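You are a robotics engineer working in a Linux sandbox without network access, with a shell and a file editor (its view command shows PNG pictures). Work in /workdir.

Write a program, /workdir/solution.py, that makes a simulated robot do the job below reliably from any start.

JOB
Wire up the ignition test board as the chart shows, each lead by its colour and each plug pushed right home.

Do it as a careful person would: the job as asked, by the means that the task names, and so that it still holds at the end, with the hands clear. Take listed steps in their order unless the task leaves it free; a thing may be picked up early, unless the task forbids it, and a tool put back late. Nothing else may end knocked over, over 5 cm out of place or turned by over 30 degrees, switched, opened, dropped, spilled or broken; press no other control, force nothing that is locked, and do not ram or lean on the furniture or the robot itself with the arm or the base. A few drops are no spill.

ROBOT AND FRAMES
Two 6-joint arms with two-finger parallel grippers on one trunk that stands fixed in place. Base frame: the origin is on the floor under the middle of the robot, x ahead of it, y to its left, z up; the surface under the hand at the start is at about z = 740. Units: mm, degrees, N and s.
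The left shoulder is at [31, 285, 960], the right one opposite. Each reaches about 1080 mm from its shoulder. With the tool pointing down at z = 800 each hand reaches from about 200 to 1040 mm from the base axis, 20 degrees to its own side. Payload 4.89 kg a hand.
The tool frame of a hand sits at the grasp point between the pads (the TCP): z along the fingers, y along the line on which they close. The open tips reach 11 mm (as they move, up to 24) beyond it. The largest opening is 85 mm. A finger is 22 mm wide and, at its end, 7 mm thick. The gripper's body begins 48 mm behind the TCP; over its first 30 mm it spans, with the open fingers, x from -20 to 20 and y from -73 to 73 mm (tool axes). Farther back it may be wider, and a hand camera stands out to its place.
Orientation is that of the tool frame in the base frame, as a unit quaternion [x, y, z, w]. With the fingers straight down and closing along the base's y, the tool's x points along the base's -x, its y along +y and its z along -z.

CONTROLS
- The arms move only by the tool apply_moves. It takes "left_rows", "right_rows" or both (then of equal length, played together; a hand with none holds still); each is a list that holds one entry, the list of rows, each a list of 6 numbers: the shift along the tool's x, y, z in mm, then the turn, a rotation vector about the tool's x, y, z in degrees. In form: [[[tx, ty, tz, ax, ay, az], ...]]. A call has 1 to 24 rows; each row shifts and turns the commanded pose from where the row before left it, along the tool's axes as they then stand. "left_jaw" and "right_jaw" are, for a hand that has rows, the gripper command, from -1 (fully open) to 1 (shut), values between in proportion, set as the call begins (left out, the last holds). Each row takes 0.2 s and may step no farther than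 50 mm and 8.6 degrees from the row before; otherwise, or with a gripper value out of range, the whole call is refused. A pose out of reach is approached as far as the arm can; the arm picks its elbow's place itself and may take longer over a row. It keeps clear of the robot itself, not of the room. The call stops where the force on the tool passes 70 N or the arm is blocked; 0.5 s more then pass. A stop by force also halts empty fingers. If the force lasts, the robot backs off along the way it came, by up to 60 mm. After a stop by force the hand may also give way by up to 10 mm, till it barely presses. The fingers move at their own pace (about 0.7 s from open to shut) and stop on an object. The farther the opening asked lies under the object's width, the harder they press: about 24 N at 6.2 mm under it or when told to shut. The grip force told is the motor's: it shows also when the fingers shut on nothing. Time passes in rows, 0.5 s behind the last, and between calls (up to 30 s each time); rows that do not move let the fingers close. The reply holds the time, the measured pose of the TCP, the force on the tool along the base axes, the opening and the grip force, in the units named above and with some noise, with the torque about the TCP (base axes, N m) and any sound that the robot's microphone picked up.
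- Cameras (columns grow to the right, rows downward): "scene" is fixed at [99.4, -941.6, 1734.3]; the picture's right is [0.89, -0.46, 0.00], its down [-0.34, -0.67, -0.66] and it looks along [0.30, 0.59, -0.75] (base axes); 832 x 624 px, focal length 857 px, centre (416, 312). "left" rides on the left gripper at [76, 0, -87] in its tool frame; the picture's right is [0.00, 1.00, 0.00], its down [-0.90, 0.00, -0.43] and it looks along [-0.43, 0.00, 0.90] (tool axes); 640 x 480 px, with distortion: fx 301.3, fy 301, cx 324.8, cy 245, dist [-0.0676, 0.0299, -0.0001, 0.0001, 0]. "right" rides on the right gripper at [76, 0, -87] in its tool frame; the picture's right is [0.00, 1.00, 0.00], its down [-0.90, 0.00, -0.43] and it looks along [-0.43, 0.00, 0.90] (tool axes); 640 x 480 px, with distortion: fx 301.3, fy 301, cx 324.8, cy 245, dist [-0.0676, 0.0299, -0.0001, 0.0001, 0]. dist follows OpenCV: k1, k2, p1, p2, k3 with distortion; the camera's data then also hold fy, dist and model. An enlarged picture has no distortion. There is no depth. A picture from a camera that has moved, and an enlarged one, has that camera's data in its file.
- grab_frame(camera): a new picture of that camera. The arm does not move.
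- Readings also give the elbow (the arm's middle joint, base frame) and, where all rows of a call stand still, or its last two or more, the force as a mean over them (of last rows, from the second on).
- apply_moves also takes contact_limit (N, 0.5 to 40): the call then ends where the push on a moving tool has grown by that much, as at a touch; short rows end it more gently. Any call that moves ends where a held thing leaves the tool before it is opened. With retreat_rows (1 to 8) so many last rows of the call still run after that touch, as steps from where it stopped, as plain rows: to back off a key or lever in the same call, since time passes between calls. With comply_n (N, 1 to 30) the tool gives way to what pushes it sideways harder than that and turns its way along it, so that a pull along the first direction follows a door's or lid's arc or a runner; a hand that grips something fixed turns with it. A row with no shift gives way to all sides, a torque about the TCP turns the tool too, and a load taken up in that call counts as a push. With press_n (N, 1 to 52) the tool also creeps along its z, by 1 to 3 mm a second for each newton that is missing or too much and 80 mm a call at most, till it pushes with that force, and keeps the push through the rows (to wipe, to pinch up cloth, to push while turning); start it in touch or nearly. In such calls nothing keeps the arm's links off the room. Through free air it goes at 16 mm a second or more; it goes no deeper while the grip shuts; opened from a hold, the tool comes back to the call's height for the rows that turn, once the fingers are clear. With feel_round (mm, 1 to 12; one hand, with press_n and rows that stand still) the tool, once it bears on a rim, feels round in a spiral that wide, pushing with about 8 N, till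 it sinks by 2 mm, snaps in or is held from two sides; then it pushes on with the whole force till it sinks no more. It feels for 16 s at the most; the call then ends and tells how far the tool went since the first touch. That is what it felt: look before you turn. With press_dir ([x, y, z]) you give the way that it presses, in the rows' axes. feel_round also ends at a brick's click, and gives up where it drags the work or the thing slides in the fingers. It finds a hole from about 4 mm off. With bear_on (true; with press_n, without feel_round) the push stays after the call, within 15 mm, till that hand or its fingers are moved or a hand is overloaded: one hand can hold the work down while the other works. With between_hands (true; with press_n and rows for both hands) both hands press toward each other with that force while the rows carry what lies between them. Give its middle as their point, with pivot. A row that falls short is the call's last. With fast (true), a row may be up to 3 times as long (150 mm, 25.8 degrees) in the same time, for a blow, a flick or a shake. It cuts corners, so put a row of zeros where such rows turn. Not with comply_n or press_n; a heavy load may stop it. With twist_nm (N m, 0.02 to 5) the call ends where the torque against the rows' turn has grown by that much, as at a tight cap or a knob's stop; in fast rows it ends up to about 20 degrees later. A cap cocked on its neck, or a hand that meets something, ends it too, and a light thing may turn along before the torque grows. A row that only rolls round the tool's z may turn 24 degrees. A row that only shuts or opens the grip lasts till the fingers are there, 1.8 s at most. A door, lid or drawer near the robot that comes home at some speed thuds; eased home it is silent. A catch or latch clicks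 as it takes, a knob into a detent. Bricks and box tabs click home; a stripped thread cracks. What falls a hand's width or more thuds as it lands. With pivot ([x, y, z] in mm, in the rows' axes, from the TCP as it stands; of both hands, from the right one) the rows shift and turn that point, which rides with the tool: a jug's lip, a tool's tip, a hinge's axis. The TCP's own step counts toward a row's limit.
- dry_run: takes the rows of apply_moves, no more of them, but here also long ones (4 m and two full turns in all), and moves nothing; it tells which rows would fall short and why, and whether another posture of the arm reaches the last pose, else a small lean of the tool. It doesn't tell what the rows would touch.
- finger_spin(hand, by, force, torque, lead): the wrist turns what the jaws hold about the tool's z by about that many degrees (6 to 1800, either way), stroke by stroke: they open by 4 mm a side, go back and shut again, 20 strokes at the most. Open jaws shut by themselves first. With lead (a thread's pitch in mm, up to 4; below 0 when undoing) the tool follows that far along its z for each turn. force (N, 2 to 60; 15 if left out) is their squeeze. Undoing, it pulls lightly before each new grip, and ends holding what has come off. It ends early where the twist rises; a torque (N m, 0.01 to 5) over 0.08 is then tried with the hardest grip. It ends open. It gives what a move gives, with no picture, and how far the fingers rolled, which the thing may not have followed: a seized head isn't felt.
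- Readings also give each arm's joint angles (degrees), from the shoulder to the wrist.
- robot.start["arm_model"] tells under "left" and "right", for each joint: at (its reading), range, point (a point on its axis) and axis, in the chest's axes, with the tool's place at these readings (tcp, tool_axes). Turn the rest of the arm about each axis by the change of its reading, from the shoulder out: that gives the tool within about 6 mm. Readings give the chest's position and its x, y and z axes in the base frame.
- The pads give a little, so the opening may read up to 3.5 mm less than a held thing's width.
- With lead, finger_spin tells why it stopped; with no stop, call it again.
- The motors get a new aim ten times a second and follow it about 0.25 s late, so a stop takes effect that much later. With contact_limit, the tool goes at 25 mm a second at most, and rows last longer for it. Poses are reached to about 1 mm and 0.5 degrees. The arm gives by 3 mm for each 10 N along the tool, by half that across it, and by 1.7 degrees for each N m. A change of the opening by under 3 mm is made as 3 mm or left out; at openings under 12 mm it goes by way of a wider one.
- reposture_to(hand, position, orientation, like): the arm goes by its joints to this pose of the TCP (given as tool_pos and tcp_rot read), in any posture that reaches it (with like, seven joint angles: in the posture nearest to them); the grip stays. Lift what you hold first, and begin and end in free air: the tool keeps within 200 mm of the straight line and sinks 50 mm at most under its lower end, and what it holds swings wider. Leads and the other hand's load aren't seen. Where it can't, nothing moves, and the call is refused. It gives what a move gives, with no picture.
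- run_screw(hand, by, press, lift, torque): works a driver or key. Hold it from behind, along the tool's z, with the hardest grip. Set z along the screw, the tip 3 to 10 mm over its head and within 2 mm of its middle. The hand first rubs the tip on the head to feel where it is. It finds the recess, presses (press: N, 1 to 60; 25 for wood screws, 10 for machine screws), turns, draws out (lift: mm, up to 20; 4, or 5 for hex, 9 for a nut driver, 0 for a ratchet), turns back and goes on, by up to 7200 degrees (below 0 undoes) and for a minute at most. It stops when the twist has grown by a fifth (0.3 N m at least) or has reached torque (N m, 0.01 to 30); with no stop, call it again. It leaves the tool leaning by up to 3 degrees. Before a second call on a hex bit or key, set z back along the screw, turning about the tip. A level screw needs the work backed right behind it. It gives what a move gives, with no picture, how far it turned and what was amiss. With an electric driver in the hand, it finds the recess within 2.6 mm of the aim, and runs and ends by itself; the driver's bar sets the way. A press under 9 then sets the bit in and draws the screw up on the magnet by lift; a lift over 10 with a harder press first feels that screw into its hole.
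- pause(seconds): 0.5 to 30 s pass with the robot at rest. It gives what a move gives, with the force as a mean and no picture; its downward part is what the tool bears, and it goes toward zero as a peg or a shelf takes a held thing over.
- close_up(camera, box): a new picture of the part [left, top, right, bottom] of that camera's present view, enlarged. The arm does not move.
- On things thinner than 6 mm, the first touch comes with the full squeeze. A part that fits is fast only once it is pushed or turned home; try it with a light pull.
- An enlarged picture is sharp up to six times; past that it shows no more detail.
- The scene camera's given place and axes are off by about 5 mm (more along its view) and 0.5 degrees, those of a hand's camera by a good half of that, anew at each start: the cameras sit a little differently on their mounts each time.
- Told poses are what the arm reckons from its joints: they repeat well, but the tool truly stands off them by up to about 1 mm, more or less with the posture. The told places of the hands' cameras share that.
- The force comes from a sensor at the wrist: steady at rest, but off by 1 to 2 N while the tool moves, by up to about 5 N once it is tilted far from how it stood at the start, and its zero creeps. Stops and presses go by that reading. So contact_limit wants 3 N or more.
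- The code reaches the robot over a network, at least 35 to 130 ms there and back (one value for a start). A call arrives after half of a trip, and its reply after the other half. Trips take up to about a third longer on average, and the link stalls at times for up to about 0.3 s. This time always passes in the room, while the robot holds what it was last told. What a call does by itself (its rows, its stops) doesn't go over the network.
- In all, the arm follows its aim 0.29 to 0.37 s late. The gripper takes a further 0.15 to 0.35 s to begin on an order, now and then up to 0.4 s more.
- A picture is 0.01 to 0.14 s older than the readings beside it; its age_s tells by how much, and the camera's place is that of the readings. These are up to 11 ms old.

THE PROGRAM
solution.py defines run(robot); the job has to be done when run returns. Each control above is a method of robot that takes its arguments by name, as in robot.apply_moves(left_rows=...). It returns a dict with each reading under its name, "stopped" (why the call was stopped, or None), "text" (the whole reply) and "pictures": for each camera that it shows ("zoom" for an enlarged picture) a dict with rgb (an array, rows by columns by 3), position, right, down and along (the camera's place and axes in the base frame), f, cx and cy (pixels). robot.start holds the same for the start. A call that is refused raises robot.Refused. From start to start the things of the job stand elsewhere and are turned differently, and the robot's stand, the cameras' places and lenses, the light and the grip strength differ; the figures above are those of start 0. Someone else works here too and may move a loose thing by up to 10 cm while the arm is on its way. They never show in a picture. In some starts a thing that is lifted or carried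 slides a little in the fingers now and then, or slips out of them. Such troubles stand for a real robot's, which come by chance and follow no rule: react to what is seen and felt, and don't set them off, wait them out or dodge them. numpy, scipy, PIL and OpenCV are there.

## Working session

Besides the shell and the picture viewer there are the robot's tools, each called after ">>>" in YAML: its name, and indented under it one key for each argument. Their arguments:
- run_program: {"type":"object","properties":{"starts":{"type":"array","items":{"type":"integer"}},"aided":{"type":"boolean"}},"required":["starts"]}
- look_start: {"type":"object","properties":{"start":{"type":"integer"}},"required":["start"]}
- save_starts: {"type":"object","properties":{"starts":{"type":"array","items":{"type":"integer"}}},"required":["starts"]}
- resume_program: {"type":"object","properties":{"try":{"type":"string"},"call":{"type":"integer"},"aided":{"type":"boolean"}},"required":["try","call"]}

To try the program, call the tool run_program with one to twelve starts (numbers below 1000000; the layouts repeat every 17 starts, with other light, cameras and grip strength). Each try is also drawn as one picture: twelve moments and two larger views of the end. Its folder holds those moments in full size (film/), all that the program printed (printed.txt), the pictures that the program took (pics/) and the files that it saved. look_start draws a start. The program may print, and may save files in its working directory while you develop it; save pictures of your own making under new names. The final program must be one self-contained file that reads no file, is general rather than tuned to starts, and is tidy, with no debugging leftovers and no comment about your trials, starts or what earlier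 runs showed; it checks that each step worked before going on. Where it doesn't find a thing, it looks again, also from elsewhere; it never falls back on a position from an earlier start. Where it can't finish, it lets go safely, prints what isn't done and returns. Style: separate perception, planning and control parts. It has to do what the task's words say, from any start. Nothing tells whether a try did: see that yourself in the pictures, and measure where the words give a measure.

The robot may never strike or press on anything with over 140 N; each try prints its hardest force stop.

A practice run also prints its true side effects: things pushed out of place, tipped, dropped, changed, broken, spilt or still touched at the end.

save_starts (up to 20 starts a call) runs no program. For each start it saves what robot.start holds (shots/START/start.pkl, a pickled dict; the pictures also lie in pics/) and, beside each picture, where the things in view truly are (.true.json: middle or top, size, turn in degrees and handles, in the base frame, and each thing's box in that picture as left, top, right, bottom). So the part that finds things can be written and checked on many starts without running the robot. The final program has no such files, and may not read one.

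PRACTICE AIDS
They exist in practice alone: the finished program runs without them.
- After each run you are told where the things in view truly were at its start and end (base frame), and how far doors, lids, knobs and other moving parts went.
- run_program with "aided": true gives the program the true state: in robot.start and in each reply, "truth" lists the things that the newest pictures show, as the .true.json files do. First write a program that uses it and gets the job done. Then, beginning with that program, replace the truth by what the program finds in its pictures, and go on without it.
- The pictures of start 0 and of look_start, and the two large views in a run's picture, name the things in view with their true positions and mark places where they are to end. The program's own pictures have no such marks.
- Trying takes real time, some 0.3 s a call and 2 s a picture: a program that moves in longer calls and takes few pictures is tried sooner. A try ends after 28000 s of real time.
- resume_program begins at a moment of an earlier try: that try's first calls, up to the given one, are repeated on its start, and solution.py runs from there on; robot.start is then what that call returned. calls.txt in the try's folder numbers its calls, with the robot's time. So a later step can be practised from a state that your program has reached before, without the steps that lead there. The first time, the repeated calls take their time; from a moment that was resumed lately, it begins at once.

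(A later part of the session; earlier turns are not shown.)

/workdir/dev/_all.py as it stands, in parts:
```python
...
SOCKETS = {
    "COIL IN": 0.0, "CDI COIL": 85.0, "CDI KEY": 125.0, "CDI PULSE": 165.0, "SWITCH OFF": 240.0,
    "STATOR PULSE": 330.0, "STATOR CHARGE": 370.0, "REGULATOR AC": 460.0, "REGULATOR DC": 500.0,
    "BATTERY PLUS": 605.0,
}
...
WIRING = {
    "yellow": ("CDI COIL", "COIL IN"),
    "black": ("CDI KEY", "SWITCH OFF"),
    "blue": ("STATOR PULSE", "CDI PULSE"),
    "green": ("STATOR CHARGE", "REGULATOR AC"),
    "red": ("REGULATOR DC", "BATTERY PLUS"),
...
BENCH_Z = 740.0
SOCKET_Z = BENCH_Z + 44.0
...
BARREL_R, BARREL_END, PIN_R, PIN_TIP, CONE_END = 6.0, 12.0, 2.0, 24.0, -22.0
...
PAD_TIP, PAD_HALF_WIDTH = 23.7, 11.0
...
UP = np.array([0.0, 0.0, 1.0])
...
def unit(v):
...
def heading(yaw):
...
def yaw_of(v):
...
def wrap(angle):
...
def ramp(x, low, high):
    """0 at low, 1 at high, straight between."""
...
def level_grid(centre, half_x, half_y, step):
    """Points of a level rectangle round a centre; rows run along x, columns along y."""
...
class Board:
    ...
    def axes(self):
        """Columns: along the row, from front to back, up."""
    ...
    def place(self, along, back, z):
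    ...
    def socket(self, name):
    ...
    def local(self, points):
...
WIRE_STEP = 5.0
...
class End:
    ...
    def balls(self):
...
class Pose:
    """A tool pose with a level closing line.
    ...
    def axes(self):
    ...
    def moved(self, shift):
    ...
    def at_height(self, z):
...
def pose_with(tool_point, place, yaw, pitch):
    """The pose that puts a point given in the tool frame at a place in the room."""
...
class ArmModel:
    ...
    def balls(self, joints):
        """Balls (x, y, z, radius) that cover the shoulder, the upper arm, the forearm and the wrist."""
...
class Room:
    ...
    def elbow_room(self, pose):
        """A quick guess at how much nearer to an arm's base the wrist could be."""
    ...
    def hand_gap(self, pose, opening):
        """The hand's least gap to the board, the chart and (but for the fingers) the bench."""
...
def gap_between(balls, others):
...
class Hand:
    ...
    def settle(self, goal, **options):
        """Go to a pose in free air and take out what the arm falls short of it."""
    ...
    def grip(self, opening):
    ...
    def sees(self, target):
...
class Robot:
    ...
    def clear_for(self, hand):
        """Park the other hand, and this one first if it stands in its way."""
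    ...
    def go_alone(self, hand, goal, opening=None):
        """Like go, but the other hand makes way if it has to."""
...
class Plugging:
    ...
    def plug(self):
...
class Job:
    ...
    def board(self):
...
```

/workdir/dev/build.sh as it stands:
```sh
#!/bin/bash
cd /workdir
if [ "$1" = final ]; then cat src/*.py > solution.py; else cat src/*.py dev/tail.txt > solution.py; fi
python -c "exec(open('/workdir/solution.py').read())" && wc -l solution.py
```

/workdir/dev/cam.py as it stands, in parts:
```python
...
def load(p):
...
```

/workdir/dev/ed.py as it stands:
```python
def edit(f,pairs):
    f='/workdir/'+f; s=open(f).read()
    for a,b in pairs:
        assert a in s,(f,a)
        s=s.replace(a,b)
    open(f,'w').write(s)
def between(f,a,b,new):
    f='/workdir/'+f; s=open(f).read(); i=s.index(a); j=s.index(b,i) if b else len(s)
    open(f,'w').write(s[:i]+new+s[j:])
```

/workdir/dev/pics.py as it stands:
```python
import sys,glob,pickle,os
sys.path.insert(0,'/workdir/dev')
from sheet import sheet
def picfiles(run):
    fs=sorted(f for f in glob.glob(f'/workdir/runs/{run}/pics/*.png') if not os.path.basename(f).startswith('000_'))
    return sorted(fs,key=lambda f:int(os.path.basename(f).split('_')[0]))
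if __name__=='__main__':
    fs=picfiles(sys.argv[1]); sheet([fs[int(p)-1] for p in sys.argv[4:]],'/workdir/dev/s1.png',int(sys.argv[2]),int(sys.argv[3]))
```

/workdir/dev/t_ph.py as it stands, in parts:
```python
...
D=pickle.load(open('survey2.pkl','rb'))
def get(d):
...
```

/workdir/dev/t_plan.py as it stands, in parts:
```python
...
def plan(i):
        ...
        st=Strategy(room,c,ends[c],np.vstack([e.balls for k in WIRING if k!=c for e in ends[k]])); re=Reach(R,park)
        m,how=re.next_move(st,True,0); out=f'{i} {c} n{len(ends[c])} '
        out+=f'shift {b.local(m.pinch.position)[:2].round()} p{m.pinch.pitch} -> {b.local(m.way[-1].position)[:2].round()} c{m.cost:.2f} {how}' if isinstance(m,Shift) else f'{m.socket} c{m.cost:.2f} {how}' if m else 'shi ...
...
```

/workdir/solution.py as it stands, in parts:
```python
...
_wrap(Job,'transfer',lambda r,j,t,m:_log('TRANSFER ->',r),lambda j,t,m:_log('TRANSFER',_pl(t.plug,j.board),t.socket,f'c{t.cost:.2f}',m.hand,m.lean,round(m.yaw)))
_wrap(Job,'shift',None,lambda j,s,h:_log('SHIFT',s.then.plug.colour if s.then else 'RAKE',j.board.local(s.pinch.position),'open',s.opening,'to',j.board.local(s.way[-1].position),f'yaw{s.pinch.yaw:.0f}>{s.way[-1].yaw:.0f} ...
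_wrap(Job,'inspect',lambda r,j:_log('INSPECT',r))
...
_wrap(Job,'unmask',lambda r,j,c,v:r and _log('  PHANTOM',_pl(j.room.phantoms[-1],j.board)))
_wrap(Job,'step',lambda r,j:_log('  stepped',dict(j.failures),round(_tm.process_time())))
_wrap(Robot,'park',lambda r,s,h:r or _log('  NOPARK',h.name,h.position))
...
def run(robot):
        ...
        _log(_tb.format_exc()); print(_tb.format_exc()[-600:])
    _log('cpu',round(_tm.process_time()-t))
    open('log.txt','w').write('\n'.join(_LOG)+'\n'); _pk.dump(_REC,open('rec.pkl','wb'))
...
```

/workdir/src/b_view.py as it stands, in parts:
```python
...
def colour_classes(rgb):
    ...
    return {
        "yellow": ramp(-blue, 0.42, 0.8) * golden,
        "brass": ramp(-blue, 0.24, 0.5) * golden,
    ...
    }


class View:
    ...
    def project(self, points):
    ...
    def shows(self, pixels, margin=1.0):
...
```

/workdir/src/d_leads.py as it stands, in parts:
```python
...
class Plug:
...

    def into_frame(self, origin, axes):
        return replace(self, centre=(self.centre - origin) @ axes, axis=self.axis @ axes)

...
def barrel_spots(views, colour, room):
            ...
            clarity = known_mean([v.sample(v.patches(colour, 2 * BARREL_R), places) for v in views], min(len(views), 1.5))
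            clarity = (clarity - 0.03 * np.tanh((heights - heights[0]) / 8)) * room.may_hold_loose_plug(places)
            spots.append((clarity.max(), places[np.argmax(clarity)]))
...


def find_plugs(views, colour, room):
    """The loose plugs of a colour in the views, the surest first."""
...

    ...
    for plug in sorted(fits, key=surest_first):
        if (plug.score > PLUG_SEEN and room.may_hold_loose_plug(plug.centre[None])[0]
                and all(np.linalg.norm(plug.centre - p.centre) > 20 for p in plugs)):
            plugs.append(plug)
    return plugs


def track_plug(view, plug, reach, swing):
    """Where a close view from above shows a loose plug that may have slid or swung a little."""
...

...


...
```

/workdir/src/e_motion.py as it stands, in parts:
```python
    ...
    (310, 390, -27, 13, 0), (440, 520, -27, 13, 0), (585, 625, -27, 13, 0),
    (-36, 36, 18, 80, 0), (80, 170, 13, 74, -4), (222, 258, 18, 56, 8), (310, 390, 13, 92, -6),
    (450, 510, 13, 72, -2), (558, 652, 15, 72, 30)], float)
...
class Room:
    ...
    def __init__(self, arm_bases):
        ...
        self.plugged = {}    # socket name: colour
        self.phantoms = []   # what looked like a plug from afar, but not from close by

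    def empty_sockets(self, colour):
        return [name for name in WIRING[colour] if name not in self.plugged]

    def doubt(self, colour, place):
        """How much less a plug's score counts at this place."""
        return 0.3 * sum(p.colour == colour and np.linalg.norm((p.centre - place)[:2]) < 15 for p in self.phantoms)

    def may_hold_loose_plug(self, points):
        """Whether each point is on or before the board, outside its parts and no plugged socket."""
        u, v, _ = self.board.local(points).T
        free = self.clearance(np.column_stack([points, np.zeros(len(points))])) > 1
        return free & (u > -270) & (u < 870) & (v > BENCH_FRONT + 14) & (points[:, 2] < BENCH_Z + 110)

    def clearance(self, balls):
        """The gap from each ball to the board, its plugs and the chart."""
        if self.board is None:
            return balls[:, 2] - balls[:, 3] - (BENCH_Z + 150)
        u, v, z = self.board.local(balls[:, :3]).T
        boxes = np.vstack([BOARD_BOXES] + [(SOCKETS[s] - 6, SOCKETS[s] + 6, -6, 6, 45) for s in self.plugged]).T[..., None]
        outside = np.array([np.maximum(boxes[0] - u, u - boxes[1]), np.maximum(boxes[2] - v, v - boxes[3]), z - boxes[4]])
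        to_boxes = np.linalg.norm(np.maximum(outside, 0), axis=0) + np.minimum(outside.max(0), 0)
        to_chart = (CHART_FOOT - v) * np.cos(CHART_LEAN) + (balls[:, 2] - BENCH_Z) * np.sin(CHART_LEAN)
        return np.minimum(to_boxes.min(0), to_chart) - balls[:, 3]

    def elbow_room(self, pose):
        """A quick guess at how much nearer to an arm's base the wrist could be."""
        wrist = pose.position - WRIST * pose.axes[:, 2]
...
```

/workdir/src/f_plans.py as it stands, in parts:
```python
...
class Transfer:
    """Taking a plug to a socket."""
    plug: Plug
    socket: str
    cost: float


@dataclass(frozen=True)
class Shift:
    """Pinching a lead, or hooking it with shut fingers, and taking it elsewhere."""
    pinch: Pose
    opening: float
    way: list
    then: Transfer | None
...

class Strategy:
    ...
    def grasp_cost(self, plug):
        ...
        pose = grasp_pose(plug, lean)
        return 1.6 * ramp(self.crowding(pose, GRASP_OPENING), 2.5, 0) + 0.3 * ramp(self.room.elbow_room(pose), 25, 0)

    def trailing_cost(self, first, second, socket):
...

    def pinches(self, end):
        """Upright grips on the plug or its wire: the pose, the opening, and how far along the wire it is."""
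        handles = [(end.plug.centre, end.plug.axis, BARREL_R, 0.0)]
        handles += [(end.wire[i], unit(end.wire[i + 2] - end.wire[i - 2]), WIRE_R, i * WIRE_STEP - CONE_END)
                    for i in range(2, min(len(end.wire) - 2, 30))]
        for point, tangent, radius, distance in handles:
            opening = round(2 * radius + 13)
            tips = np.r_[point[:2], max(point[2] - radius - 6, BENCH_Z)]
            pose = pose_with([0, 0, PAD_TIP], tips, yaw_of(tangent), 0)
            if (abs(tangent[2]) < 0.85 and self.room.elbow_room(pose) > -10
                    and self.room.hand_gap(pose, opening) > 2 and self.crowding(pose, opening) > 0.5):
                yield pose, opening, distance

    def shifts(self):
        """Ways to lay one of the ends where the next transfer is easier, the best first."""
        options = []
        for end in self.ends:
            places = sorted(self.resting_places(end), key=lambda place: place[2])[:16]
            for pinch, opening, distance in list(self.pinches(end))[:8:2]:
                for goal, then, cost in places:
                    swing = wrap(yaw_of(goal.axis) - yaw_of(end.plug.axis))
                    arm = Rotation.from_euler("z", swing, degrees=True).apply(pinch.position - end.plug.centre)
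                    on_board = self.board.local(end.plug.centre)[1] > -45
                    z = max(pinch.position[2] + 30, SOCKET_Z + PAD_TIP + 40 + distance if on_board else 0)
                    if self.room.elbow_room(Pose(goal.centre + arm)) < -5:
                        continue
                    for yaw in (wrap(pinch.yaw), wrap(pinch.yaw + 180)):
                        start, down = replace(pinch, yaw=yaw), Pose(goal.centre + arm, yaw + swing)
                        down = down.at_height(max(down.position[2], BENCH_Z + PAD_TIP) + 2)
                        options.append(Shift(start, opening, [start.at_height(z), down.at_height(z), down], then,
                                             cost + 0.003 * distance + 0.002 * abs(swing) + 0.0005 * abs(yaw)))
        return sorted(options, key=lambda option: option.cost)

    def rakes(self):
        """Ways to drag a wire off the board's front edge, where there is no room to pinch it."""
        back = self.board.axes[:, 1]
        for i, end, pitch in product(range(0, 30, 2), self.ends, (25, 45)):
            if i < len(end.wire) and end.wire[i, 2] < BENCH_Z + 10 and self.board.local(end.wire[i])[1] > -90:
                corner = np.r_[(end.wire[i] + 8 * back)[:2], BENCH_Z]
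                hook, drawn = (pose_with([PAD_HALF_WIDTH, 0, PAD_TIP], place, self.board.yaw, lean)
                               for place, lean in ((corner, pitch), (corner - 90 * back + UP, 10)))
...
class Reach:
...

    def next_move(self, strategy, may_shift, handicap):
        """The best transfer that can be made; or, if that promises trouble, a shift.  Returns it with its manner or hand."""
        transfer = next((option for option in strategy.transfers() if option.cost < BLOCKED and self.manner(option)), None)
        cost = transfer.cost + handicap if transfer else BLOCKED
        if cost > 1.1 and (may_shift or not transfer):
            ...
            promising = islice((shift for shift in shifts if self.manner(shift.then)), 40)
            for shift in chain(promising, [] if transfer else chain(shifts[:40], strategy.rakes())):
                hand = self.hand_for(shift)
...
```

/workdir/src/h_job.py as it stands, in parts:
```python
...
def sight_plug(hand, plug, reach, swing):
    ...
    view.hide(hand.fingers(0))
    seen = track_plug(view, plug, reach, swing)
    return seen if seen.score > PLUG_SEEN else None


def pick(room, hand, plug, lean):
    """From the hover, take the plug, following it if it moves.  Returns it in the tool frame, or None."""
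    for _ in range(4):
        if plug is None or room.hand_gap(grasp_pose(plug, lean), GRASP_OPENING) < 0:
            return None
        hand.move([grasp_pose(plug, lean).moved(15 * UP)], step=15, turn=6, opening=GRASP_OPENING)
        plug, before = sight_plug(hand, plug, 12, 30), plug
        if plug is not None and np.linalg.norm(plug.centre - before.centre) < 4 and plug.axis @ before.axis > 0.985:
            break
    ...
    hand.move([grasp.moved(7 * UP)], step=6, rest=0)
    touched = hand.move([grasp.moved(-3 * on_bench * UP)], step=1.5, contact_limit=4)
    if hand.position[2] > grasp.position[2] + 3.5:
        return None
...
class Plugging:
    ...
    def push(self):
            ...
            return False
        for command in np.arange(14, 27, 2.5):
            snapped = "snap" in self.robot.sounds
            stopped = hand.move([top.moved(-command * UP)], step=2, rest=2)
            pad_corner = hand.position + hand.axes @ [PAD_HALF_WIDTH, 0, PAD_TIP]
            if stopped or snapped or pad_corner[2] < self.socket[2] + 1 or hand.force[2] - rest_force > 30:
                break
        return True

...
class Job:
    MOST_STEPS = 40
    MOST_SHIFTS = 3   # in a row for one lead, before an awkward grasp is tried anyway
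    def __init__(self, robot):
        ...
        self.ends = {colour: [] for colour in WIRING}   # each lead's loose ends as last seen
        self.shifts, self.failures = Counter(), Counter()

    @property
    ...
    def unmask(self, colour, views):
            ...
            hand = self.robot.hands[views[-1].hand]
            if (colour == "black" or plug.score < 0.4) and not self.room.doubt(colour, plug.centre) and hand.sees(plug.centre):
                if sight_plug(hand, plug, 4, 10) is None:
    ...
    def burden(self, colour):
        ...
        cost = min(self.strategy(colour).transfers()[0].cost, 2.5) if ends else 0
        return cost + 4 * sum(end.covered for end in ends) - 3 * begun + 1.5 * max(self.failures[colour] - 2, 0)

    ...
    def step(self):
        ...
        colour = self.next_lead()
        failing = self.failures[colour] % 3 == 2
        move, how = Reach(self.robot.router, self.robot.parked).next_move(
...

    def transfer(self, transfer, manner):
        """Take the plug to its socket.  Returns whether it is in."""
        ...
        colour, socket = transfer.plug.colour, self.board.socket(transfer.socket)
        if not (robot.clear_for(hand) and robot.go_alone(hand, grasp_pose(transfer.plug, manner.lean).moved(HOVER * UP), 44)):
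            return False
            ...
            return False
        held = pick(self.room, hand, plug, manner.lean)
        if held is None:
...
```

```bash
cd /workdir && grep -A9 "t365 p56. TRANSFER" runs/011_start4/log.txt | cut -c1-170; grep -A6 "t368 p65. TRANSFER" runs/011_start12/log.txt | cut -c1-170;  grep -A28 "t443 p68. TRANSFER" runs/011_start4/log.txt | cut -c1-170; grep -B3 -A6 NOPARK runs/011_start7/log.txt | cut -c1-150
```

```text
[159 t365 p56] TRANSFER red [ 588.6 -140.3    5.9] yaw157 tilt0 s0.50 BATTERY PLUS c0.00 right 52 -30
[161 t373 p57]   track red [ 341.7 -339.3  746.1] yaw157 tilt0 s0.80 d [-0.   0.2  0.1]  err[0.2 0.1 0.1] truetilt0
[163 t375 p58]   track red [ 341.7 -339.2  746.2] yaw157 tilt0 s0.84 d [-0.   0.1  0.1]  err[0.2 0.2 0.2] truetilt0
[165 t378 p58]   pick None open 26.0 grip 0.1 z 773.7
[167 t381 p58] TRANSFER -> False
[167 t381 p58]   stepped {'green': 0, 'red': 1} 117
[173 t390 p61]   ends yellow [ 353.5 -227.3    5.9] yaw-108 tilt0 s0.63 w31 | yellow [ 263.7 -185.9    5.8] yaw-104 tilt0 s0.31 w23
[173 t390 p61]   old  black [ 298.5 -125.3    6.2] yaw-88 tilt-2 s0.43 w24 | black [389.5  21.9  66.5] yaw45 tilt54 s0.27 w31
[173 t390 p61]   old  blue [ 226.1 -225.4    7. ] yaw-85 tilt6 s0.63 w1 | blue [638.3  26.3  76.8] yaw153 tilt0 s0.25 w23
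[173 t390 p61]   ends red [570.9   3.5  77.6] yaw-54 tilt48 s0.53 w41
[183 t368 p65] TRANSFER yellow [  77.9 -150.3    5.4] yaw82 tilt0 s0.33 CDI COIL c1.00 left 45 0
[186 t380 p66]   track yellow [427.9 216.  746. ] yaw69 tilt0 s0.32 d [-1.4 -7.2  0. ]  err[ -5.9 -49.5   0. ] truetilt0
[188 t382 p67]   track yellow [431.  214.4 746. ] yaw80 tilt0 s0.31 d [ 3.1 -1.6 -0. ]  err[ -4.  -50.7   0. ] truetilt0
[190 t384 p68]   track yellow [431.3 213.8 746. ] yaw80 tilt0 s0.31 d [ 0.3 -0.6  0. ]  err[ -3.7 -51.3   0. ] truetilt0
[193 t389 p69]   track yellow [427.1 212.6 746. ] yaw68 tilt0 s0.33 d [-4.2 -1.2 -0. ]  err[ -6.7 -52.8   0. ] truetilt0
[195 t393 p69]   pick None open 2.4 grip 21.9 z 766.7
[197 t396 p69] TRANSFER -> False
[195 t443 p68] TRANSFER red [ 555.4 -160.8    6. ] yaw-174 tilt1 s0.57 BATTERY PLUS c0.00 left 45 -45
[199 t457 p69]   track red [ 319.2 -305.9  746.3] yaw-174 tilt1 s0.80 d [-1.8  0.5  0.1]  err[-1.7 -0.4  0.1] truetilt0
[201 t459 p70]   track red [ 319.6 -306.2  746.5] yaw-175 tilt1 s0.78 d [ 0.3 -0.3  0.2]  err[-1.4 -0.8  0.3] truetilt0
[204 t463 p71]   track red [ 319.7 -306.   746.7] yaw-174 tilt1 s0.81 d [0.1 0.2 0.3]  err[-1.3 -0.6  0.6] truetilt0
[206 t466 p71]   pick (array([-2.5,  0. , 24.3]), 45) open 12.3 grip 29.4 z 766.0
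[213 t479 p73]   held red [ 482.4 -357.5  825.9] yaw116 tilt88 s0.64 d [ 0.1 -2.6  0.2] dtip [-0.2 -1.8  0.2]  err[ 0.3 -2.3 -0.1] truetilt88
[213 t479 p73]   watch True offs [('left', array([-0.7, -0.2, -0.6])), ('right', array([0.8, 0. , 0.5]))] 65 43
[218 t485 p75]   held red [ 481.9 -357.   813. ] yaw60 tilt88 s0.52 d [-0.1 -0.8  1.8] dtip [ 0.1 -0.5  1.8]  err[-0.1 -2.9  1. ] truetilt90
[223 t490 p77]   held red [ 481.8 -355.6  810.6] yaw61 tilt89 s0.50 d [ 0.5  0.5 -0.4] dtip [ 0.5  0.4 -0.4]  err[-0.2 -2.5  0.6] truetilt90
[223 t490 p77]   line_up True miss [-0.   0.2  2.4]
[226 t496 p77]   push False -2.4/2 -0.8/13 -6.2/1 F [-2.2 -2.9  1. ]
[230 t499 p79]   held red [ 482.3 -354.9  824.9] yaw77 tilt88 s0.66 d [ 0.2  0.8 -0.8] dtip [-0.   0.9 -0.8]  err[ 0.3 -1.7 -0.1] truetilt89
[230 t499 p79]   watch True offs [('right', array([0.7, 0.2, 0.5]))] 75 43
[234 t503 p81]   held red [ 481.8 -355.8  811.4] yaw10 tilt89 s0.53 d [0.1 0.1 0.1] dtip [-0.  -0.3  0.1]  err[ 0.9 -1.8  0.4] truetilt89
[234 t503 p81]   line_up True miss [-0.  -0.5  3.2]
[237 t511 p81]   push False -2.3/2 -0.0/12 -6.0/1 F [-1.9 -2.5  1.2]
[243 t517 p83]   held red [ 481.8 -355.3  826.1] yaw81 tilt88 s0.66 d [-0.5 -0.  -0.1] dtip [-0.4  0.4 -0.1]  err[-0.1 -2.1  0.1] truetilt89
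[243 t517 p83]   watch True offs [('right', array([ 0.8, -0.3,  0.3]))] 53 43
[248 t522 p85]   held red [ 481.  -355.4  811.8] yaw40 tilt89 s0.54 d [-0.1  0.2  0.3] dtip [-0.3  0.   0.3]  err[ 0.  -1.3  0.8] truetilt90
[253 t526 p87]   held red [ 482.2 -356.1  811.7] yaw46 tilt89 s0.53 d [ 0.3 -0.  -0.3] dtip [ 0.5  0.2 -0.3]  err[ 0.3 -2.   0.7] truetilt90
[253 t526 p87]   line_up True miss [ 0.4 -0.4  3.5]
[258 t537 p87]   TXT heard: snap
[259 t539 p87]   push True -1.3/2 3.3/7 6.7/15 7.3/18 11.2/16* 11.2/19 F [-3.3 -3.4 18.6]
[264 t544 p89]   standing red 0.0  err[ 1.1 -0.3  0.2] truetilt90
[266 t550 p89] TRANSFER -> True
[266 t550 p89]   stepped {'green': 0, 'red': 0} 132
[266 t550 p89]   nogo right [403.9  15.7 960.9] 0 -10 at [ 380.7 -520.3 1029.9]
[273 t564 p92]   ends yellow [ 353.  -226.4    6. ] yaw-109 tilt1 s0.60 w31 | yellow [  54.9 -143.1    6.3] yaw83 tilt-2 s0.53 w31
[273 t564 p92]   ends black [ 301.9 -125.3    6.1] yaw-92 tilt1 s0.52 w31 | black [  -5.5 -109.2    5.8] yaw90 tilt0 s0.49 w31
[478 t964 p152]   stepped {'blue': 0, 'black': 0, 'red': 0, 'yellow': 0, 'green': 0} 167
[480 t967 p153]   nogo left [322.1 129.8 973.3] 0 10 at [405.9 204.3 962.4]
[480 t967 p153]   nogo right [ 380. -520. 1030.] 0 0 at [407.6 135.  862.1]
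[480 t967 p153]   NOPARK right [407.6 135.  862.1]
[486 t982 p155]   ends blue [551.5  37.1  83.6] yaw-81 tilt26 s0.33 w41
[486 t982 p155] TRANSFER blue [551.5  37.1  83.6] yaw-81 tilt26 s0.33 STATOR PULSE c0.00 right 45 0
[489 t991 p156]   track blue [ 507.5 -272.6  824.5] yaw-94 tilt26 s0.11 d [-11.6 -20.7   0. ]  err[  26.1 -413.    30.9] truetilt90
[489 t991 p156] TRANSFER -> False
[489 t991 p156]   stepped {'blue': 1, 'black': 0, 'red': 0, 'yellow': 0, 'green': 0} 168
[495 t1001 p159]   ends blue [ 203.1 -181.9    5.1] yaw171 tilt0 s0.65 w41
```

```bash
cd /workdir && python - <<'E'
import pickle,numpy as np
rec=pickle.load(open('runs/011_start4/rec.pkl','rb'))
for n in range(160,167):
    k,a,q=rec[n]; print(n,k,q.get('right_tool_pos'),q.get('right_ft_force'),q.get('stopped'),[l[:90] for l in q['text'].splitlines() if l.startswith(('heard','touch','cont'))])
E
python dev/pics.py 011_start4 4 400 57 58 72 73 74 75 76 77 80 81 86 87
```

```text
160 apply_moves [356.8, -346.7, 824.7] [0.2, -0.8, -3.1] None []
161 close_up None None None []
162 apply_moves [357.8, -346.0, 779.2] [0.3, -0.9, -3.2] None []
163 close_up None None None []
164 apply_moves [358.0, -345.9, 773.8] [-0.8, -0.4, 6.2] None []
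165 apply_moves [357.3, -345.9, 773.7] [-0.3, -1.0, -1.7] stopped in row 2 (right hand): the force on the tool changed by as much as was asked; the commanded pose now lies on the row's line, as far along as the tool got []
166 apply_moves [358.2, -346.2, 773.2] [0.2, -1.1, -2.9] None []
```

View /workdir/dev/s1.png

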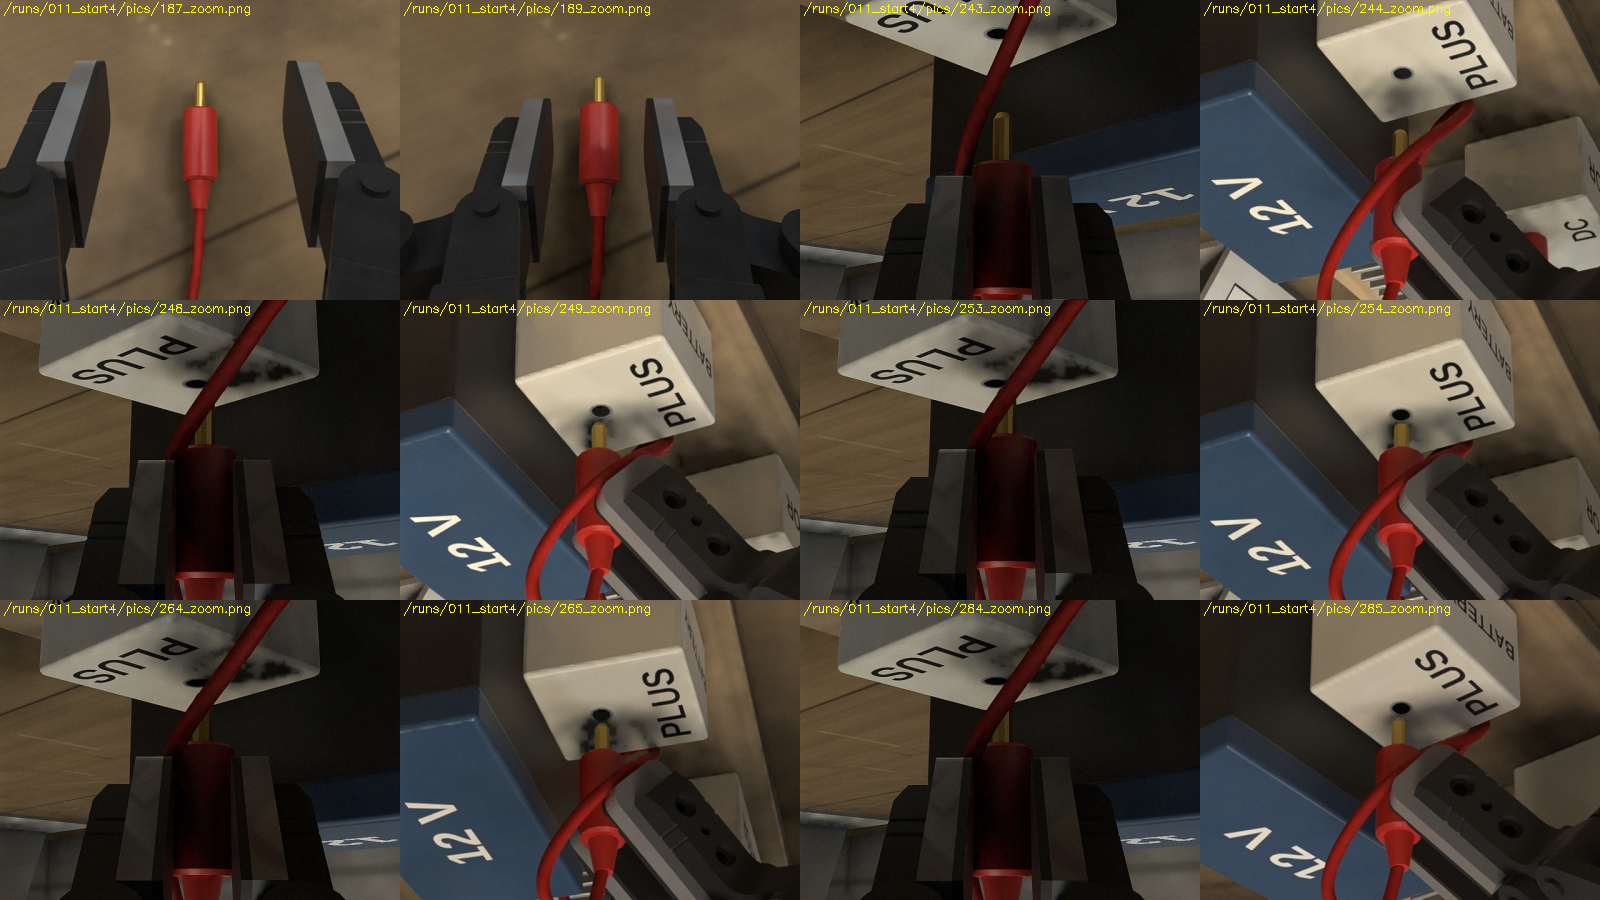

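```bash
cd /workdir/dev && python - <<'E'
from ed import *
edit('src/b_view.py',[('"yellow": ramp(-blue, 0.42, 0.8) * golden','"yellow": ramp(-blue, 0.46, 0.95) * golden')])
edit('src/d_leads.py',[('''def find_plugs(views, colour, room):''','''def barrel_contrasts(views, plug):
    """How clearly both long sides of the barrel stand out in each view that shows them, the clearest first."""
    line = plug.point(np.arange(-10, 11, 4)[:, None])
    contrasts = []
    for view in views:
        sides = np.multiply.outer([[1], [-1]], unit(np.cross(plug.axis, plug.centre - view.position)))
        likeness = view.likeness(plug.colour, 0.7, plug.centre)
        inner, outer = (view.sample(likeness, line + radius * sides)[..., 0] for radius in (BARREL_R - 1.7, BARREL_R + 1.7))
        contrasts.append((inner - outer).min(0).mean())
    return sorted(filter(np.isfinite, contrasts), reverse=True)


def is_loose_plug(views, plug, room):
    """Tells a plug from a wire by its barrel; among the board's coloured parts, two views must show that well."""
    if plug.score < PLUG_SEEN or not room.may_hold_loose_plug(plug.colour, plug.centre[None])[0]:
        return False
    contrasts = barrel_contrasts(views, plug)
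    if room.is_on_bench(plug.centre):
        return not contrasts or contrasts[0] > 0.2
    return len(contrasts) > 1 and contrasts[1] > 0.4 and plug.score > 1.3 * PLUG_SEEN


def find_plugs(views, colour, room):'''),
('''        if (plug.score > PLUG_SEEN and room.may_hold_loose_plug(plug.centre[None])[0]
                and all(np.linalg.norm(plug.centre - p.centre) > 20 for p in plugs)):
''','''        if all(np.linalg.norm(plug.centre - p.centre) > 14 for p in plugs) and is_loose_plug(views, plug, room):
'''),
("room.may_hold_loose_plug(places)","room.may_hold_loose_plug(colour, places)")])
between('src/e_motion.py',"        self.phantoms = []","    def clearance(",'''        self.phantoms = []   # what looked like a plug from afar, but not from close by
        self.tried = {"grasp": [], "pinch": []}   # places where a lead was reached for

    def empty_sockets(self, colour):
        return [name for name in WIRING[colour] if name not in self.plugged]

    def times_tried(self, kind, place):
        return sum(np.linalg.norm(earlier - place) < 9 for earlier in self.tried[kind])

    def is_phantom(self, colour, place):
        return any(p.colour == colour and np.linalg.norm((p.centre - place)[:2]) < 15 for p in self.phantoms)

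    def is_on_bench(self, place):
        return place[2] < BENCH_Z + 28 and self.board.local(place)[1] < BOARD_BOXES[0, 2]

    def doubt(self, colour, place):
        """How much less a plug's score counts at this place."""
        return 0.3 * self.is_phantom(colour, place) + 0.15 * (not self.is_on_bench(place))

    def may_hold_loose_plug(self, colour, points):
        """Whether each point is near the board, outside its parts and away from that lead's plugged end."""
        u, v, _ = self.board.local(points).T
        free = self.clearance(np.column_stack([points, np.zeros(len(points))])) > 1
        for name in WIRING[colour]:
            free &= (np.hypot(u - SOCKETS[name], v) > 22) | (name not in self.plugged)
        return free & (u > -270) & (u < 870) & (v > BENCH_FRONT + 14) & (points[:, 2] < BENCH_Z + 110)

''')
edit('src/e_motion.py',[("(-36, 36, 18, 80, 0), (80","(-36, 36, 18, 92, 0), (80")])
E
cat > t_ph5.py <<'E'
from t_ph import *
n=Counter()
for i in range(int(sys.argv[1]),len(D),2):
    d=D[i]; V,room=get(d)
    for c in WIRING:
        if not room.empty_sockets(c): continue
        P=find_plugs(V,c,room); T=[t for t in d['truth'] if t['name']==c+' plug']
        for rank,p in enumerate(P):
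            e=min([np.linalg.norm(t['centre']-p.point(6)) for t in T]+[999]); n[c,e<8]+=1
            if e>=8: print('F',i,c,rank,room.board.local(p.centre).round(),round(p.score,2),np.array(barrel_contrasts(V,p)),round(e))
        for t in T:
            m=np.array(t['centre'],float); vis=sum(bool(v.shows(v.project(m),22)) and not v.hidden[tuple(v.project(m).astype(int)[::-1])] for v in V)
            if vis>=2 and min([np.linalg.norm(m-p.point(6)) for p in P]+[999])>=8: print('MISS',i,c,room.board.local(m).round(),vis,t['tilt'])
print(sorted(n.items()),resource.getrusage(0).ru_maxrss/1e3)
E
(python t_ph5.py 0 >o0.txt & sleep 2; python t_ph5.py 1 > o1.txt; wait); cat o0.txt o1.txt
```

```text
F 0 yellow 1 [  35. -109.  -37.] 0.38 [] 137
F 2 blue 2 [  -9. -112.  -37.] 0.39 [0.33 0.31 0.31] 28
F 4 green 2 [335. -87. -37.] 0.25 [0.35 0.31 0.3 ] 26
F 12 black 2 [ 309. -209.  -37.] 0.29 [0.43 0.26 0.06] 29
MISS 16 yellow [ 451. -237.  -37.] 2 90
F 34 black 1 [230.  31.  16.] 0.32 [0.54 0.43] 213
F 40 green 1 [553. -60. -37.] 0.26 [] 157
F 42 black 2 [459. -93. -37.] 0.3 [] 275
F 58 yellow 1 [ 202. -172.  -30.] 0.37 [] 152
F 58 yellow 2 [ 190. -178.  -36.] 0.31 [] 152
F 60 blue 1 [ 167. -227.  -38.] 0.29 [] 70
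MISS 62 black [ -12. -109.  -38.] 2 90
F 68 yellow 1 [ 164. -185.  -37.] 0.37 [] 125
F 70 yellow 1 [ 194. -169.  -37.] 0.41 [] 157
F 72 yellow 1 [ 194. -169.  -38.] 0.42 [] 157
F 80 black 2 [17.  5. 40.] 0.35 [0.6  0.49] 175
F 82 black 0 [ 337. -207.  -32.] 0.61 [0.84] 12
F 106 red 1 [ 661. -114.  -37.] 0.3 [] 114
F 110 yellow 1 [   2. -124.  -37.] 0.32 [] 108
F 126 yellow 0 [  51. -144.  -32.] 0.58 [0.88] 16
F 126 blue 1 [ 216. -187.  -38.] 0.26 [0.29 0.26 0.18] 32
F 136 blue 1 [ 133. -166.  -37.] 0.27 [] 92
F 136 red 2 [301. -62. -37.] 0.26 [0.23 0.19 0.18] 30
F 140 black 1 [ 233. -124.  -37.] 0.26 [0.42 0.38 0.35] 28
F 140 red 2 [302. -62. -37.] 0.28 [0.25 0.2  0.14] 30
[(('black', np.False_), 6), (('black', np.True_), 70), (('blue', np.False_), 4), (('blue', np.True_), 66), (('green', np.False_), 2), (('green', np.True_), 50), (('red', np.False_), 3), (('red', np.True_), 50), (('yellow', np.False_), 8), (('yellow', np.True_), 110)] 481.808
F 7 yellow 0 [-69. -89. -31.] 0.56 [0.84] 19
F 11 black 2 [ 310. -209.  -37.] 0.35 [0.43 0.34 0.32] 28
F 17 black 2 [ 422. -218.  -34.] 0.33 [0.29 0.28] 27
F 43 red 1 [ 312. -199.  -37.] 0.28 [0.27 0.23] 29
F 55 black 0 [  -8. -110.  -33.] 0.45 [0.65] 8
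F 55 green 1 [ 313. -145.  -36.] 0.29 [0.35 0.28 0.27] 28
F 57 yellow 0 [ 353. -227.  -38.] 0.48 [0.93 0.83] 10
F 57 yellow 1 [ 200. -173.  -30.] 0.38 [] 150
MISS 57 yellow [ 357. -229.  -38.] 2 90
F 59 blue 1 [ 167. -227.  -38.] 0.27 [] 70
F 61 blue 1 [ 176. -228.  -38.] 0.25 [] 61
F 73 yellow 1 [  52. -194.  -39.] 0.44 [0.83] 12
F 77 yellow 1 [ 341. -143.  -38.] 0.29 [0.59 0.54 0.  ] 20
MISS 77 yellow [ 355. -143.  -39.] 3 90
F 79 yellow 0 [ 216. -101.  -36.] 0.4 [0.51 0.45 0.37] 12
MISS 79 yellow [ 219. -107.  -36.] 3 82
F 87 green 0 [563. -80. -32.] 0.55 [0.85] 17
F 105 green 2 [ 582. -118.  -31.] 0.36 [0.43] 29
F 105 red 1 [ 632. -121.  -37.] 0.3 [] 144
F 109 red 1 [ 512. -128.  -37.] 0.24 [] 55
F 125 green 1 [ 520. -126.  -38.] 0.26 [] 157
F 125 red 1 [ 492. -226.  -38.] 0.31 [] 144
F 141 red 2 [300. -62. -37.] 0.28 [0.22 0.22 0.2 ] 29
F 143 red 2 [296. -63. -37.] 0.24 [0.26 0.18 0.11] 25
F 145 yellow 1 [367. -59. -37.] 0.29 [0.7  0.53 0.01] 20
MISS 145 yellow [381. -57. -37.] 3 90
F 145 red 2 [300. -63. -37.] 0.28 [0.23 0.19 0.18] 29
F 151 red 2 [298. -63. -37.] 0.3 [0.29 0.28 0.28] 27
F 155 red 0 [581. -64. -35.] 0.55 [0.84] 10
[(('black', np.False_), 3), (('black', np.True_), 71), (('blue', np.False_), 2), (('blue', np.True_), 62), (('green', np.False_), 4), (('green', np.True_), 41), (('red', np.False_), 9), (('red', np.True_), 46), (('yellow', np.False_), 7), (('yellow', np.True_), 105)] 483.376
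```

```bash
cd /workdir/dev && python - <<'E'
from ed import *
edit('src/d_leads.py',[("return not contrasts or contrasts[0] > 0.2","return len(contrasts) > 0 and contrasts[0] > 0.2")])
between('src/d_leads.py',"def find_plugs(","def track_plug(",'''def find_plugs(views, colour, room):
    """The loose plugs of a colour in the views, the surest first.  The wire helps to tell which way one points."""
    def sureness(plug):
        return plug.score - room.doubt(colour, plug.centre)

    directions = np.array([np.cos(tilt) * heading(yaw) - np.sin(tilt) * UP
                           for tilt in np.radians([0, 25, 55]) for yaw in range(0, 360, 15)])
    seeds = [best_plug(views, colour, level_grid(spot, 3, 3, 3).reshape(-1, 3), directions, 2.4,
                       lambda centres, axes: 0.5 * resting_prior(centres, axes))
             for spot in barrel_spots(views, colour, room)]
    fits = [refine_plug(views, replace(seed, axis=seed.axis * [way, way, 1]), [(2.0, 2.5, 9), (1.2, 1.2, 5)], resting_prior)
            for seed in sorted(seeds, key=sureness, reverse=True)[:4] if seed.score > 0.15 for way in (1, -1)]
    fits = [plug for plug in fits if is_loose_plug(views, plug, room)]
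    plugs = []
    for plug in sorted(fits, key=lambda fit: sureness(fit) + 0.02 * len(trace_wire(views, fit, 35)), reverse=True):
        if not any(plug.overlaps(p) for p in plugs):
            plugs.append(plug)
    return plugs


''')
edit('src/d_leads.py',[('''    def into_frame(self, origin, axes):''','''    def overlaps(self, plug):
        offset = self.centre - plug.centre
        return np.linalg.norm(offset) < 26 and np.linalg.norm(np.cross(offset, plug.axis)) < 10

    def into_frame(self, origin, axes):''')])
E
(python t_ph5.py 0 >o0.txt & sleep 2; python t_ph5.py 1 > o1.txt; wait); cat o0.txt o1.txt | grep -v "^\[("; python - <<'E'
import resource
from lib import *
print(resource.getrusage(0).ru_maxrss/1e3)
E
```

```text
MISS 16 yellow [ 451. -237.  -37.] 2 90
F 34 black 1 [230.  31.  16.] 0.32 [0.54 0.43] 213
F 58 blue 0 [ 221. -225.  -35.] 0.51 [0.88] 15
MISS 62 black [ -12. -109.  -38.] 2 90
F 76 yellow 1 [  56. -194.  -38.] 0.45 [0.84] 17
F 80 black 2 [17.  5. 40.] 0.35 [0.6  0.49] 175
F 82 black 0 [ 337. -207.  -32.] 0.61 [0.84] 12
F 126 yellow 0 [  51. -144.  -32.] 0.58 [0.88] 16
F 7 yellow 0 [-69. -89. -31.] 0.56 [0.84] 19
F 55 black 0 [  -8. -110.  -33.] 0.45 [0.65] 8
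F 77 yellow 1 [ 341. -143.  -38.] 0.29 [0.59 0.54 0.  ] 20
MISS 77 yellow [ 355. -143.  -39.] 3 90
F 87 green 0 [563. -80. -32.] 0.55 [0.85] 17
F 155 red 0 [581. -64. -35.] 0.55 [0.84] 10
93.232
```

```bash
cd /workdir/dev && python - <<'E'
from ed import *
edit('src/f_plans.py',[('''        return 1.6 * ramp(self.crowding(pose, GRASP_OPENING), 2.5, 0) + 0.3 * ramp(self.room.elbow_room(pose), 25, 0)
''','''        return (1.6 * ramp(self.crowding(pose, GRASP_OPENING), 2.5, 0) + 0.3 * ramp(self.room.elbow_room(pose), 25, 0)
                + 0.8 * min(self.room.times_tried("grasp", plug.centre), 5))
'''),
('''    pinch: Pose
    opening: float
''','''    plug: Plug
    pinch: Pose
    opening: float
'''),
])
between('src/f_plans.py',"    def pinches(self, end):","@dataclass(frozen=True)\nclass Manner",'''    def pinches(self, end):
        """Upright grips on the plug or its wire: the cost, the pose, the opening and the length that hangs from it."""
        plug, wire = end.plug, end.wire
        handles = [(cost, plug.point(along), plug.axis, opening, 0.0) for cost, along, opening in
                   ((0.0, 0, 25), (0.1, 0, 19), (0.15, 13, 19), (0.25, PIN_TIP + 2, 13))]
        handles += [(0.005 * length, wire[i], unit(wire[i + 2] - wire[i - 2]), 16, length)
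                    for i in range(2, min(len(wire) - 2, 30), 2) for length in [i * WIRE_STEP - CONE_END]]
        for cost, point, tangent, opening, length in handles:
            pose = pose_with([0, 0, PAD_TIP], np.r_[point[:2], max(point[2] - 10, BENCH_Z)], yaw_of(tangent), 0)
            if (abs(tangent[2]) < 0.85 and self.room.elbow_room(pose) > -10
                    and self.room.hand_gap(pose, opening) > 2 and self.crowding(pose, opening) > 0.5):
                yield cost + 0.7 * self.room.times_tried("pinch", pose.position), pose, opening, length

    def shifts(self):
        """Ways to lay one of the ends where the next transfer is easier, the best first."""
        options = []
        for end in self.ends:
            places = sorted(self.resting_places(end), key=lambda place: place[2])[:16]
            pinches = sorted(self.pinches(end), key=lambda pinch: pinch[0])[:5]
            for (pinch_cost, pinch, opening, length), (goal, then, cost) in product(pinches, places):
                swing = wrap(yaw_of(goal.axis) - yaw_of(end.plug.axis))
                arm = Rotation.from_euler("z", swing, degrees=True).apply(pinch.position - end.plug.centre)
                down = Pose(goal.centre + arm)
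                down = down.at_height(max(down.position[2], BENCH_Z + PAD_TIP) + 2)
                if self.room.elbow_room(down) < -5 or np.linalg.norm(down.position - pinch.position) < 25:
                    continue
                z = pinch.position[2] + (75 if gap_between(end.balls[:16], self.clutter) < 4 else 30)
                if not self.room.is_on_bench(end.plug.centre):
                    z = max(z, SOCKET_Z + PAD_TIP + 40 + length)
                for yaw in (wrap(pinch.yaw), wrap(pinch.yaw + 180)):
                    start, down = replace(pinch, yaw=yaw), replace(down, yaw=yaw + swing)
                    options.append(Shift(end.plug, start, opening, [start.at_height(z), down.at_height(z), down], then,
                                         cost + pinch_cost + 0.002 * abs(swing) + 0.0005 * abs(yaw)))
        return sorted(options, key=lambda option: option.cost)

    def rakes(self):
        """Ways to drag a wire off the board's front edge, where there is no room to pinch it."""
        back = self.board.axes[:, 1]
        for i, end, pitch in product(range(0, 30, 2), self.ends, (25, 45)):
            if i < len(end.wire) and end.wire[i, 2] < BENCH_Z + 10 and self.board.local(end.wire[i])[1] > -90:
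                corner = np.r_[(end.wire[i] + 8 * back)[:2], BENCH_Z]
                hook, drawn = (pose_with([PAD_HALF_WIDTH, 0, PAD_TIP], place, self.board.yaw, lean)
                               for place, lean in ((corner, pitch), (corner - 90 * back + UP, 10)))
                if (self.room.hand_gap(hook, 0) > 1 and self.crowding(hook, 10) > 0
                        and self.room.times_tried("pinch", hook.position) < 2):
                    yield Shift(end.plug, hook, 0, [hook.moved(UP - 10 * back), drawn], None, BLOCKED / 2)


''')
edit('src/f_plans.py',[("def next_move(self, strategy, may_shift, handicap):","def next_move(self, strategy, may_shift):"),
("cost = transfer.cost + handicap if transfer else BLOCKED","cost = transfer.cost if transfer else BLOCKED"),
("for shift in chain(promising, [] if transfer else chain(shifts[:40], strategy.rakes())):","for shift in chain(promising, [] if cost < 3 else chain(shifts[:40], strategy.rakes())):")])

edit('src/h_job.py',[('''    seen = track_plug(view, plug, reach, swing)
    return seen if seen.score > PLUG_SEEN else None
''','''    seen = track_plug(view, plug, reach, swing)
    return seen if seen.score > PLUG_SEEN and min(barrel_contrasts([view], seen), default=1) > 0.15 else None


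def touch_down(hand, pose, step):
    """Lower the hand to a pose until it meets something.  Returns whether it did."""
    for _ in range(2):
        touched = hand.move([pose], step=step, contact_limit=4)
        if hand.position[2] < pose.position[2] + 6:
            break
    return bool(touched)
'''),
('''    touched = hand.move([grasp.moved(-3 * on_bench * UP)], step=1.5, contact_limit=4)
''','''    touched = touch_down(hand, grasp.moved(-3 * on_bench * UP), 1.5)
'''),
('''        for command in np.arange(14, 27, 2.5):
            snapped = "snap" in self.robot.sounds
            stopped = hand.move([top.moved(-command * UP)], step=2, rest=2)
            pad_corner = hand.position + hand.axes @ [PAD_HALF_WIDTH, 0, PAD_TIP]
            if stopped or snapped or pad_corner[2] < self.socket[2] + 1 or hand.force[2] - rest_force > 30:
                break
''','''        for command in np.arange(14, 27, 2.5):
            stopped = hand.move([top.moved(-command * UP)], step=2, rest=2)
            pad_corner = hand.position + hand.axes @ [PAD_HALF_WIDTH, 0, PAD_TIP]
            enough = 21 if "snap" in self.robot.sounds else 30
            if stopped or pad_corner[2] < self.socket[2] + 1 or hand.force[2] - rest_force > enough:
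                break
'''),
("not self.room.doubt(colour, plug.centre) and hand.sees(plug.centre):","not self.room.is_phantom(colour, plug.centre) and hand.sees(plug.centre):"),
("MOST_STEPS = 40","MOST_STEPS = 50"),
("        self.shifts, self.failures = Counter(), Counter()\n","""        self.shifts = Counter()                         # since the lead's last transfer was tried
        self.setbacks = Counter()                       # steps since its last plug went in
"""),
("1.5 * max(self.failures[colour] - 2, 0)","1.5 * max(self.setbacks[colour] - 2, 0)"),
])
between('src/h_job.py',"        failing = self.failures","    def transfer(self",'''        reach = Reach(self.robot.router, self.robot.parked)
        move, how = reach.next_move(self.strategy(colour), may_shift=self.shifts[colour] < self.MOST_SHIFTS)
        self.setbacks[colour] += 1
        if isinstance(move, Shift):
            self.shifts[colour] += 1
            self.shift(move, self.robot.hands[how])
            self.room.tried["pinch"].append(move.pinch.position)
        elif move:
            self.shifts[colour] = 0
            if self.transfer(move, how):
                self.setbacks[colour] = 0
            else:
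                self.room.tried["grasp"].append(move.plug.centre)

    def come_over(self, hand, pose):
        return self.robot.clear_for(hand) and self.robot.go_alone(hand, pose.moved(HOVER * UP), opening=44)

    def confirm(self, hand, plug):
        """The plug as it is seen from the hover, or None if it isn't there."""
        seen = sight_plug(hand, plug, 18, 40)
        if seen is None:
            self.room.phantoms.append(plug)
        return seen

    def shift(self, shift, hand):
        """Take hold of the lead and lay it elsewhere, without tugging at it."""
        if not self.come_over(hand, shift.pinch):
            return
        pinch = shift.pinch
        if hand.sees(shift.plug.centre):
            seen = self.confirm(hand, shift.plug)
            if seen is None:
                return
            corrected = pinch.moved((seen.centre - shift.plug.centre) * [1, 1, 0])
            if np.linalg.norm(pinch.position - seen.centre) < 40 and self.room.hand_gap(corrected, shift.opening) > 0:
                pinch = corrected
        hand.move([pinch.moved(30 * UP)], step=16, rest=2, opening=shift.opening)
        hand.settle(pinch.moved(14 * UP))
        touch_down(hand, pinch.moved(-2 * UP), 2)
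        if hand.position[2] < pinch.position[2] + 4:
            hand.move([hand.pose.at_height(hand.position[2] + 0.5)], rest=0)
            hand.grip(0)
            hand.move(shift.way, step=12, rest=0, contact_limit=8)
        rise(hand, shift.opening + 6)

''')
between('src/h_job.py',"        if not (robot.clear_for(hand) and robot.go_alone(hand, grasp_pose","        held = pick(",'''        plug = self.come_over(hand, grasp_pose(transfer.plug, manner.lean)) and self.confirm(hand, transfer.plug)
        if not plug:
            return False
''')
edit('dev/tail.txt',[("dict(j.failures)","dict(j.setbacks)"),("s.then.plug.colour if s.then else 'RAKE'","s.plug.colour+('' if s.then else ' RAKE')"),
("_log('cpu',round(_tm.process_time()-t))","import resource; _log('cpu',round(_tm.process_time()-t),'MB',resource.getrusage(0).ru_maxrss//1000)")])
edit('dev/t_plan.py',[("re.next_move(st,True,0)","re.next_move(st,True)")])
E
cd /workdir && dev/build.sh && sed -n '1,3p' runs/011_start1/calls.txt && grep -n "" runs/011_start1/calls.txt | sed -n '320,326p' | cut -c1-150
```

```text
1901 solution.py
1 1.9 s apply_moves
2 2.1 s grab_frame
3 4.2 s apply_moves
320:320 699.2 s apply_moves
321:321 700.9 s apply_moves
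322:322 702.6 s apply_moves
323:323 707.1 s apply_moves
324:324 707.5 s grab_frame
325:325 709.7 s apply_moves
326:326 710.0 s grab_frame
```

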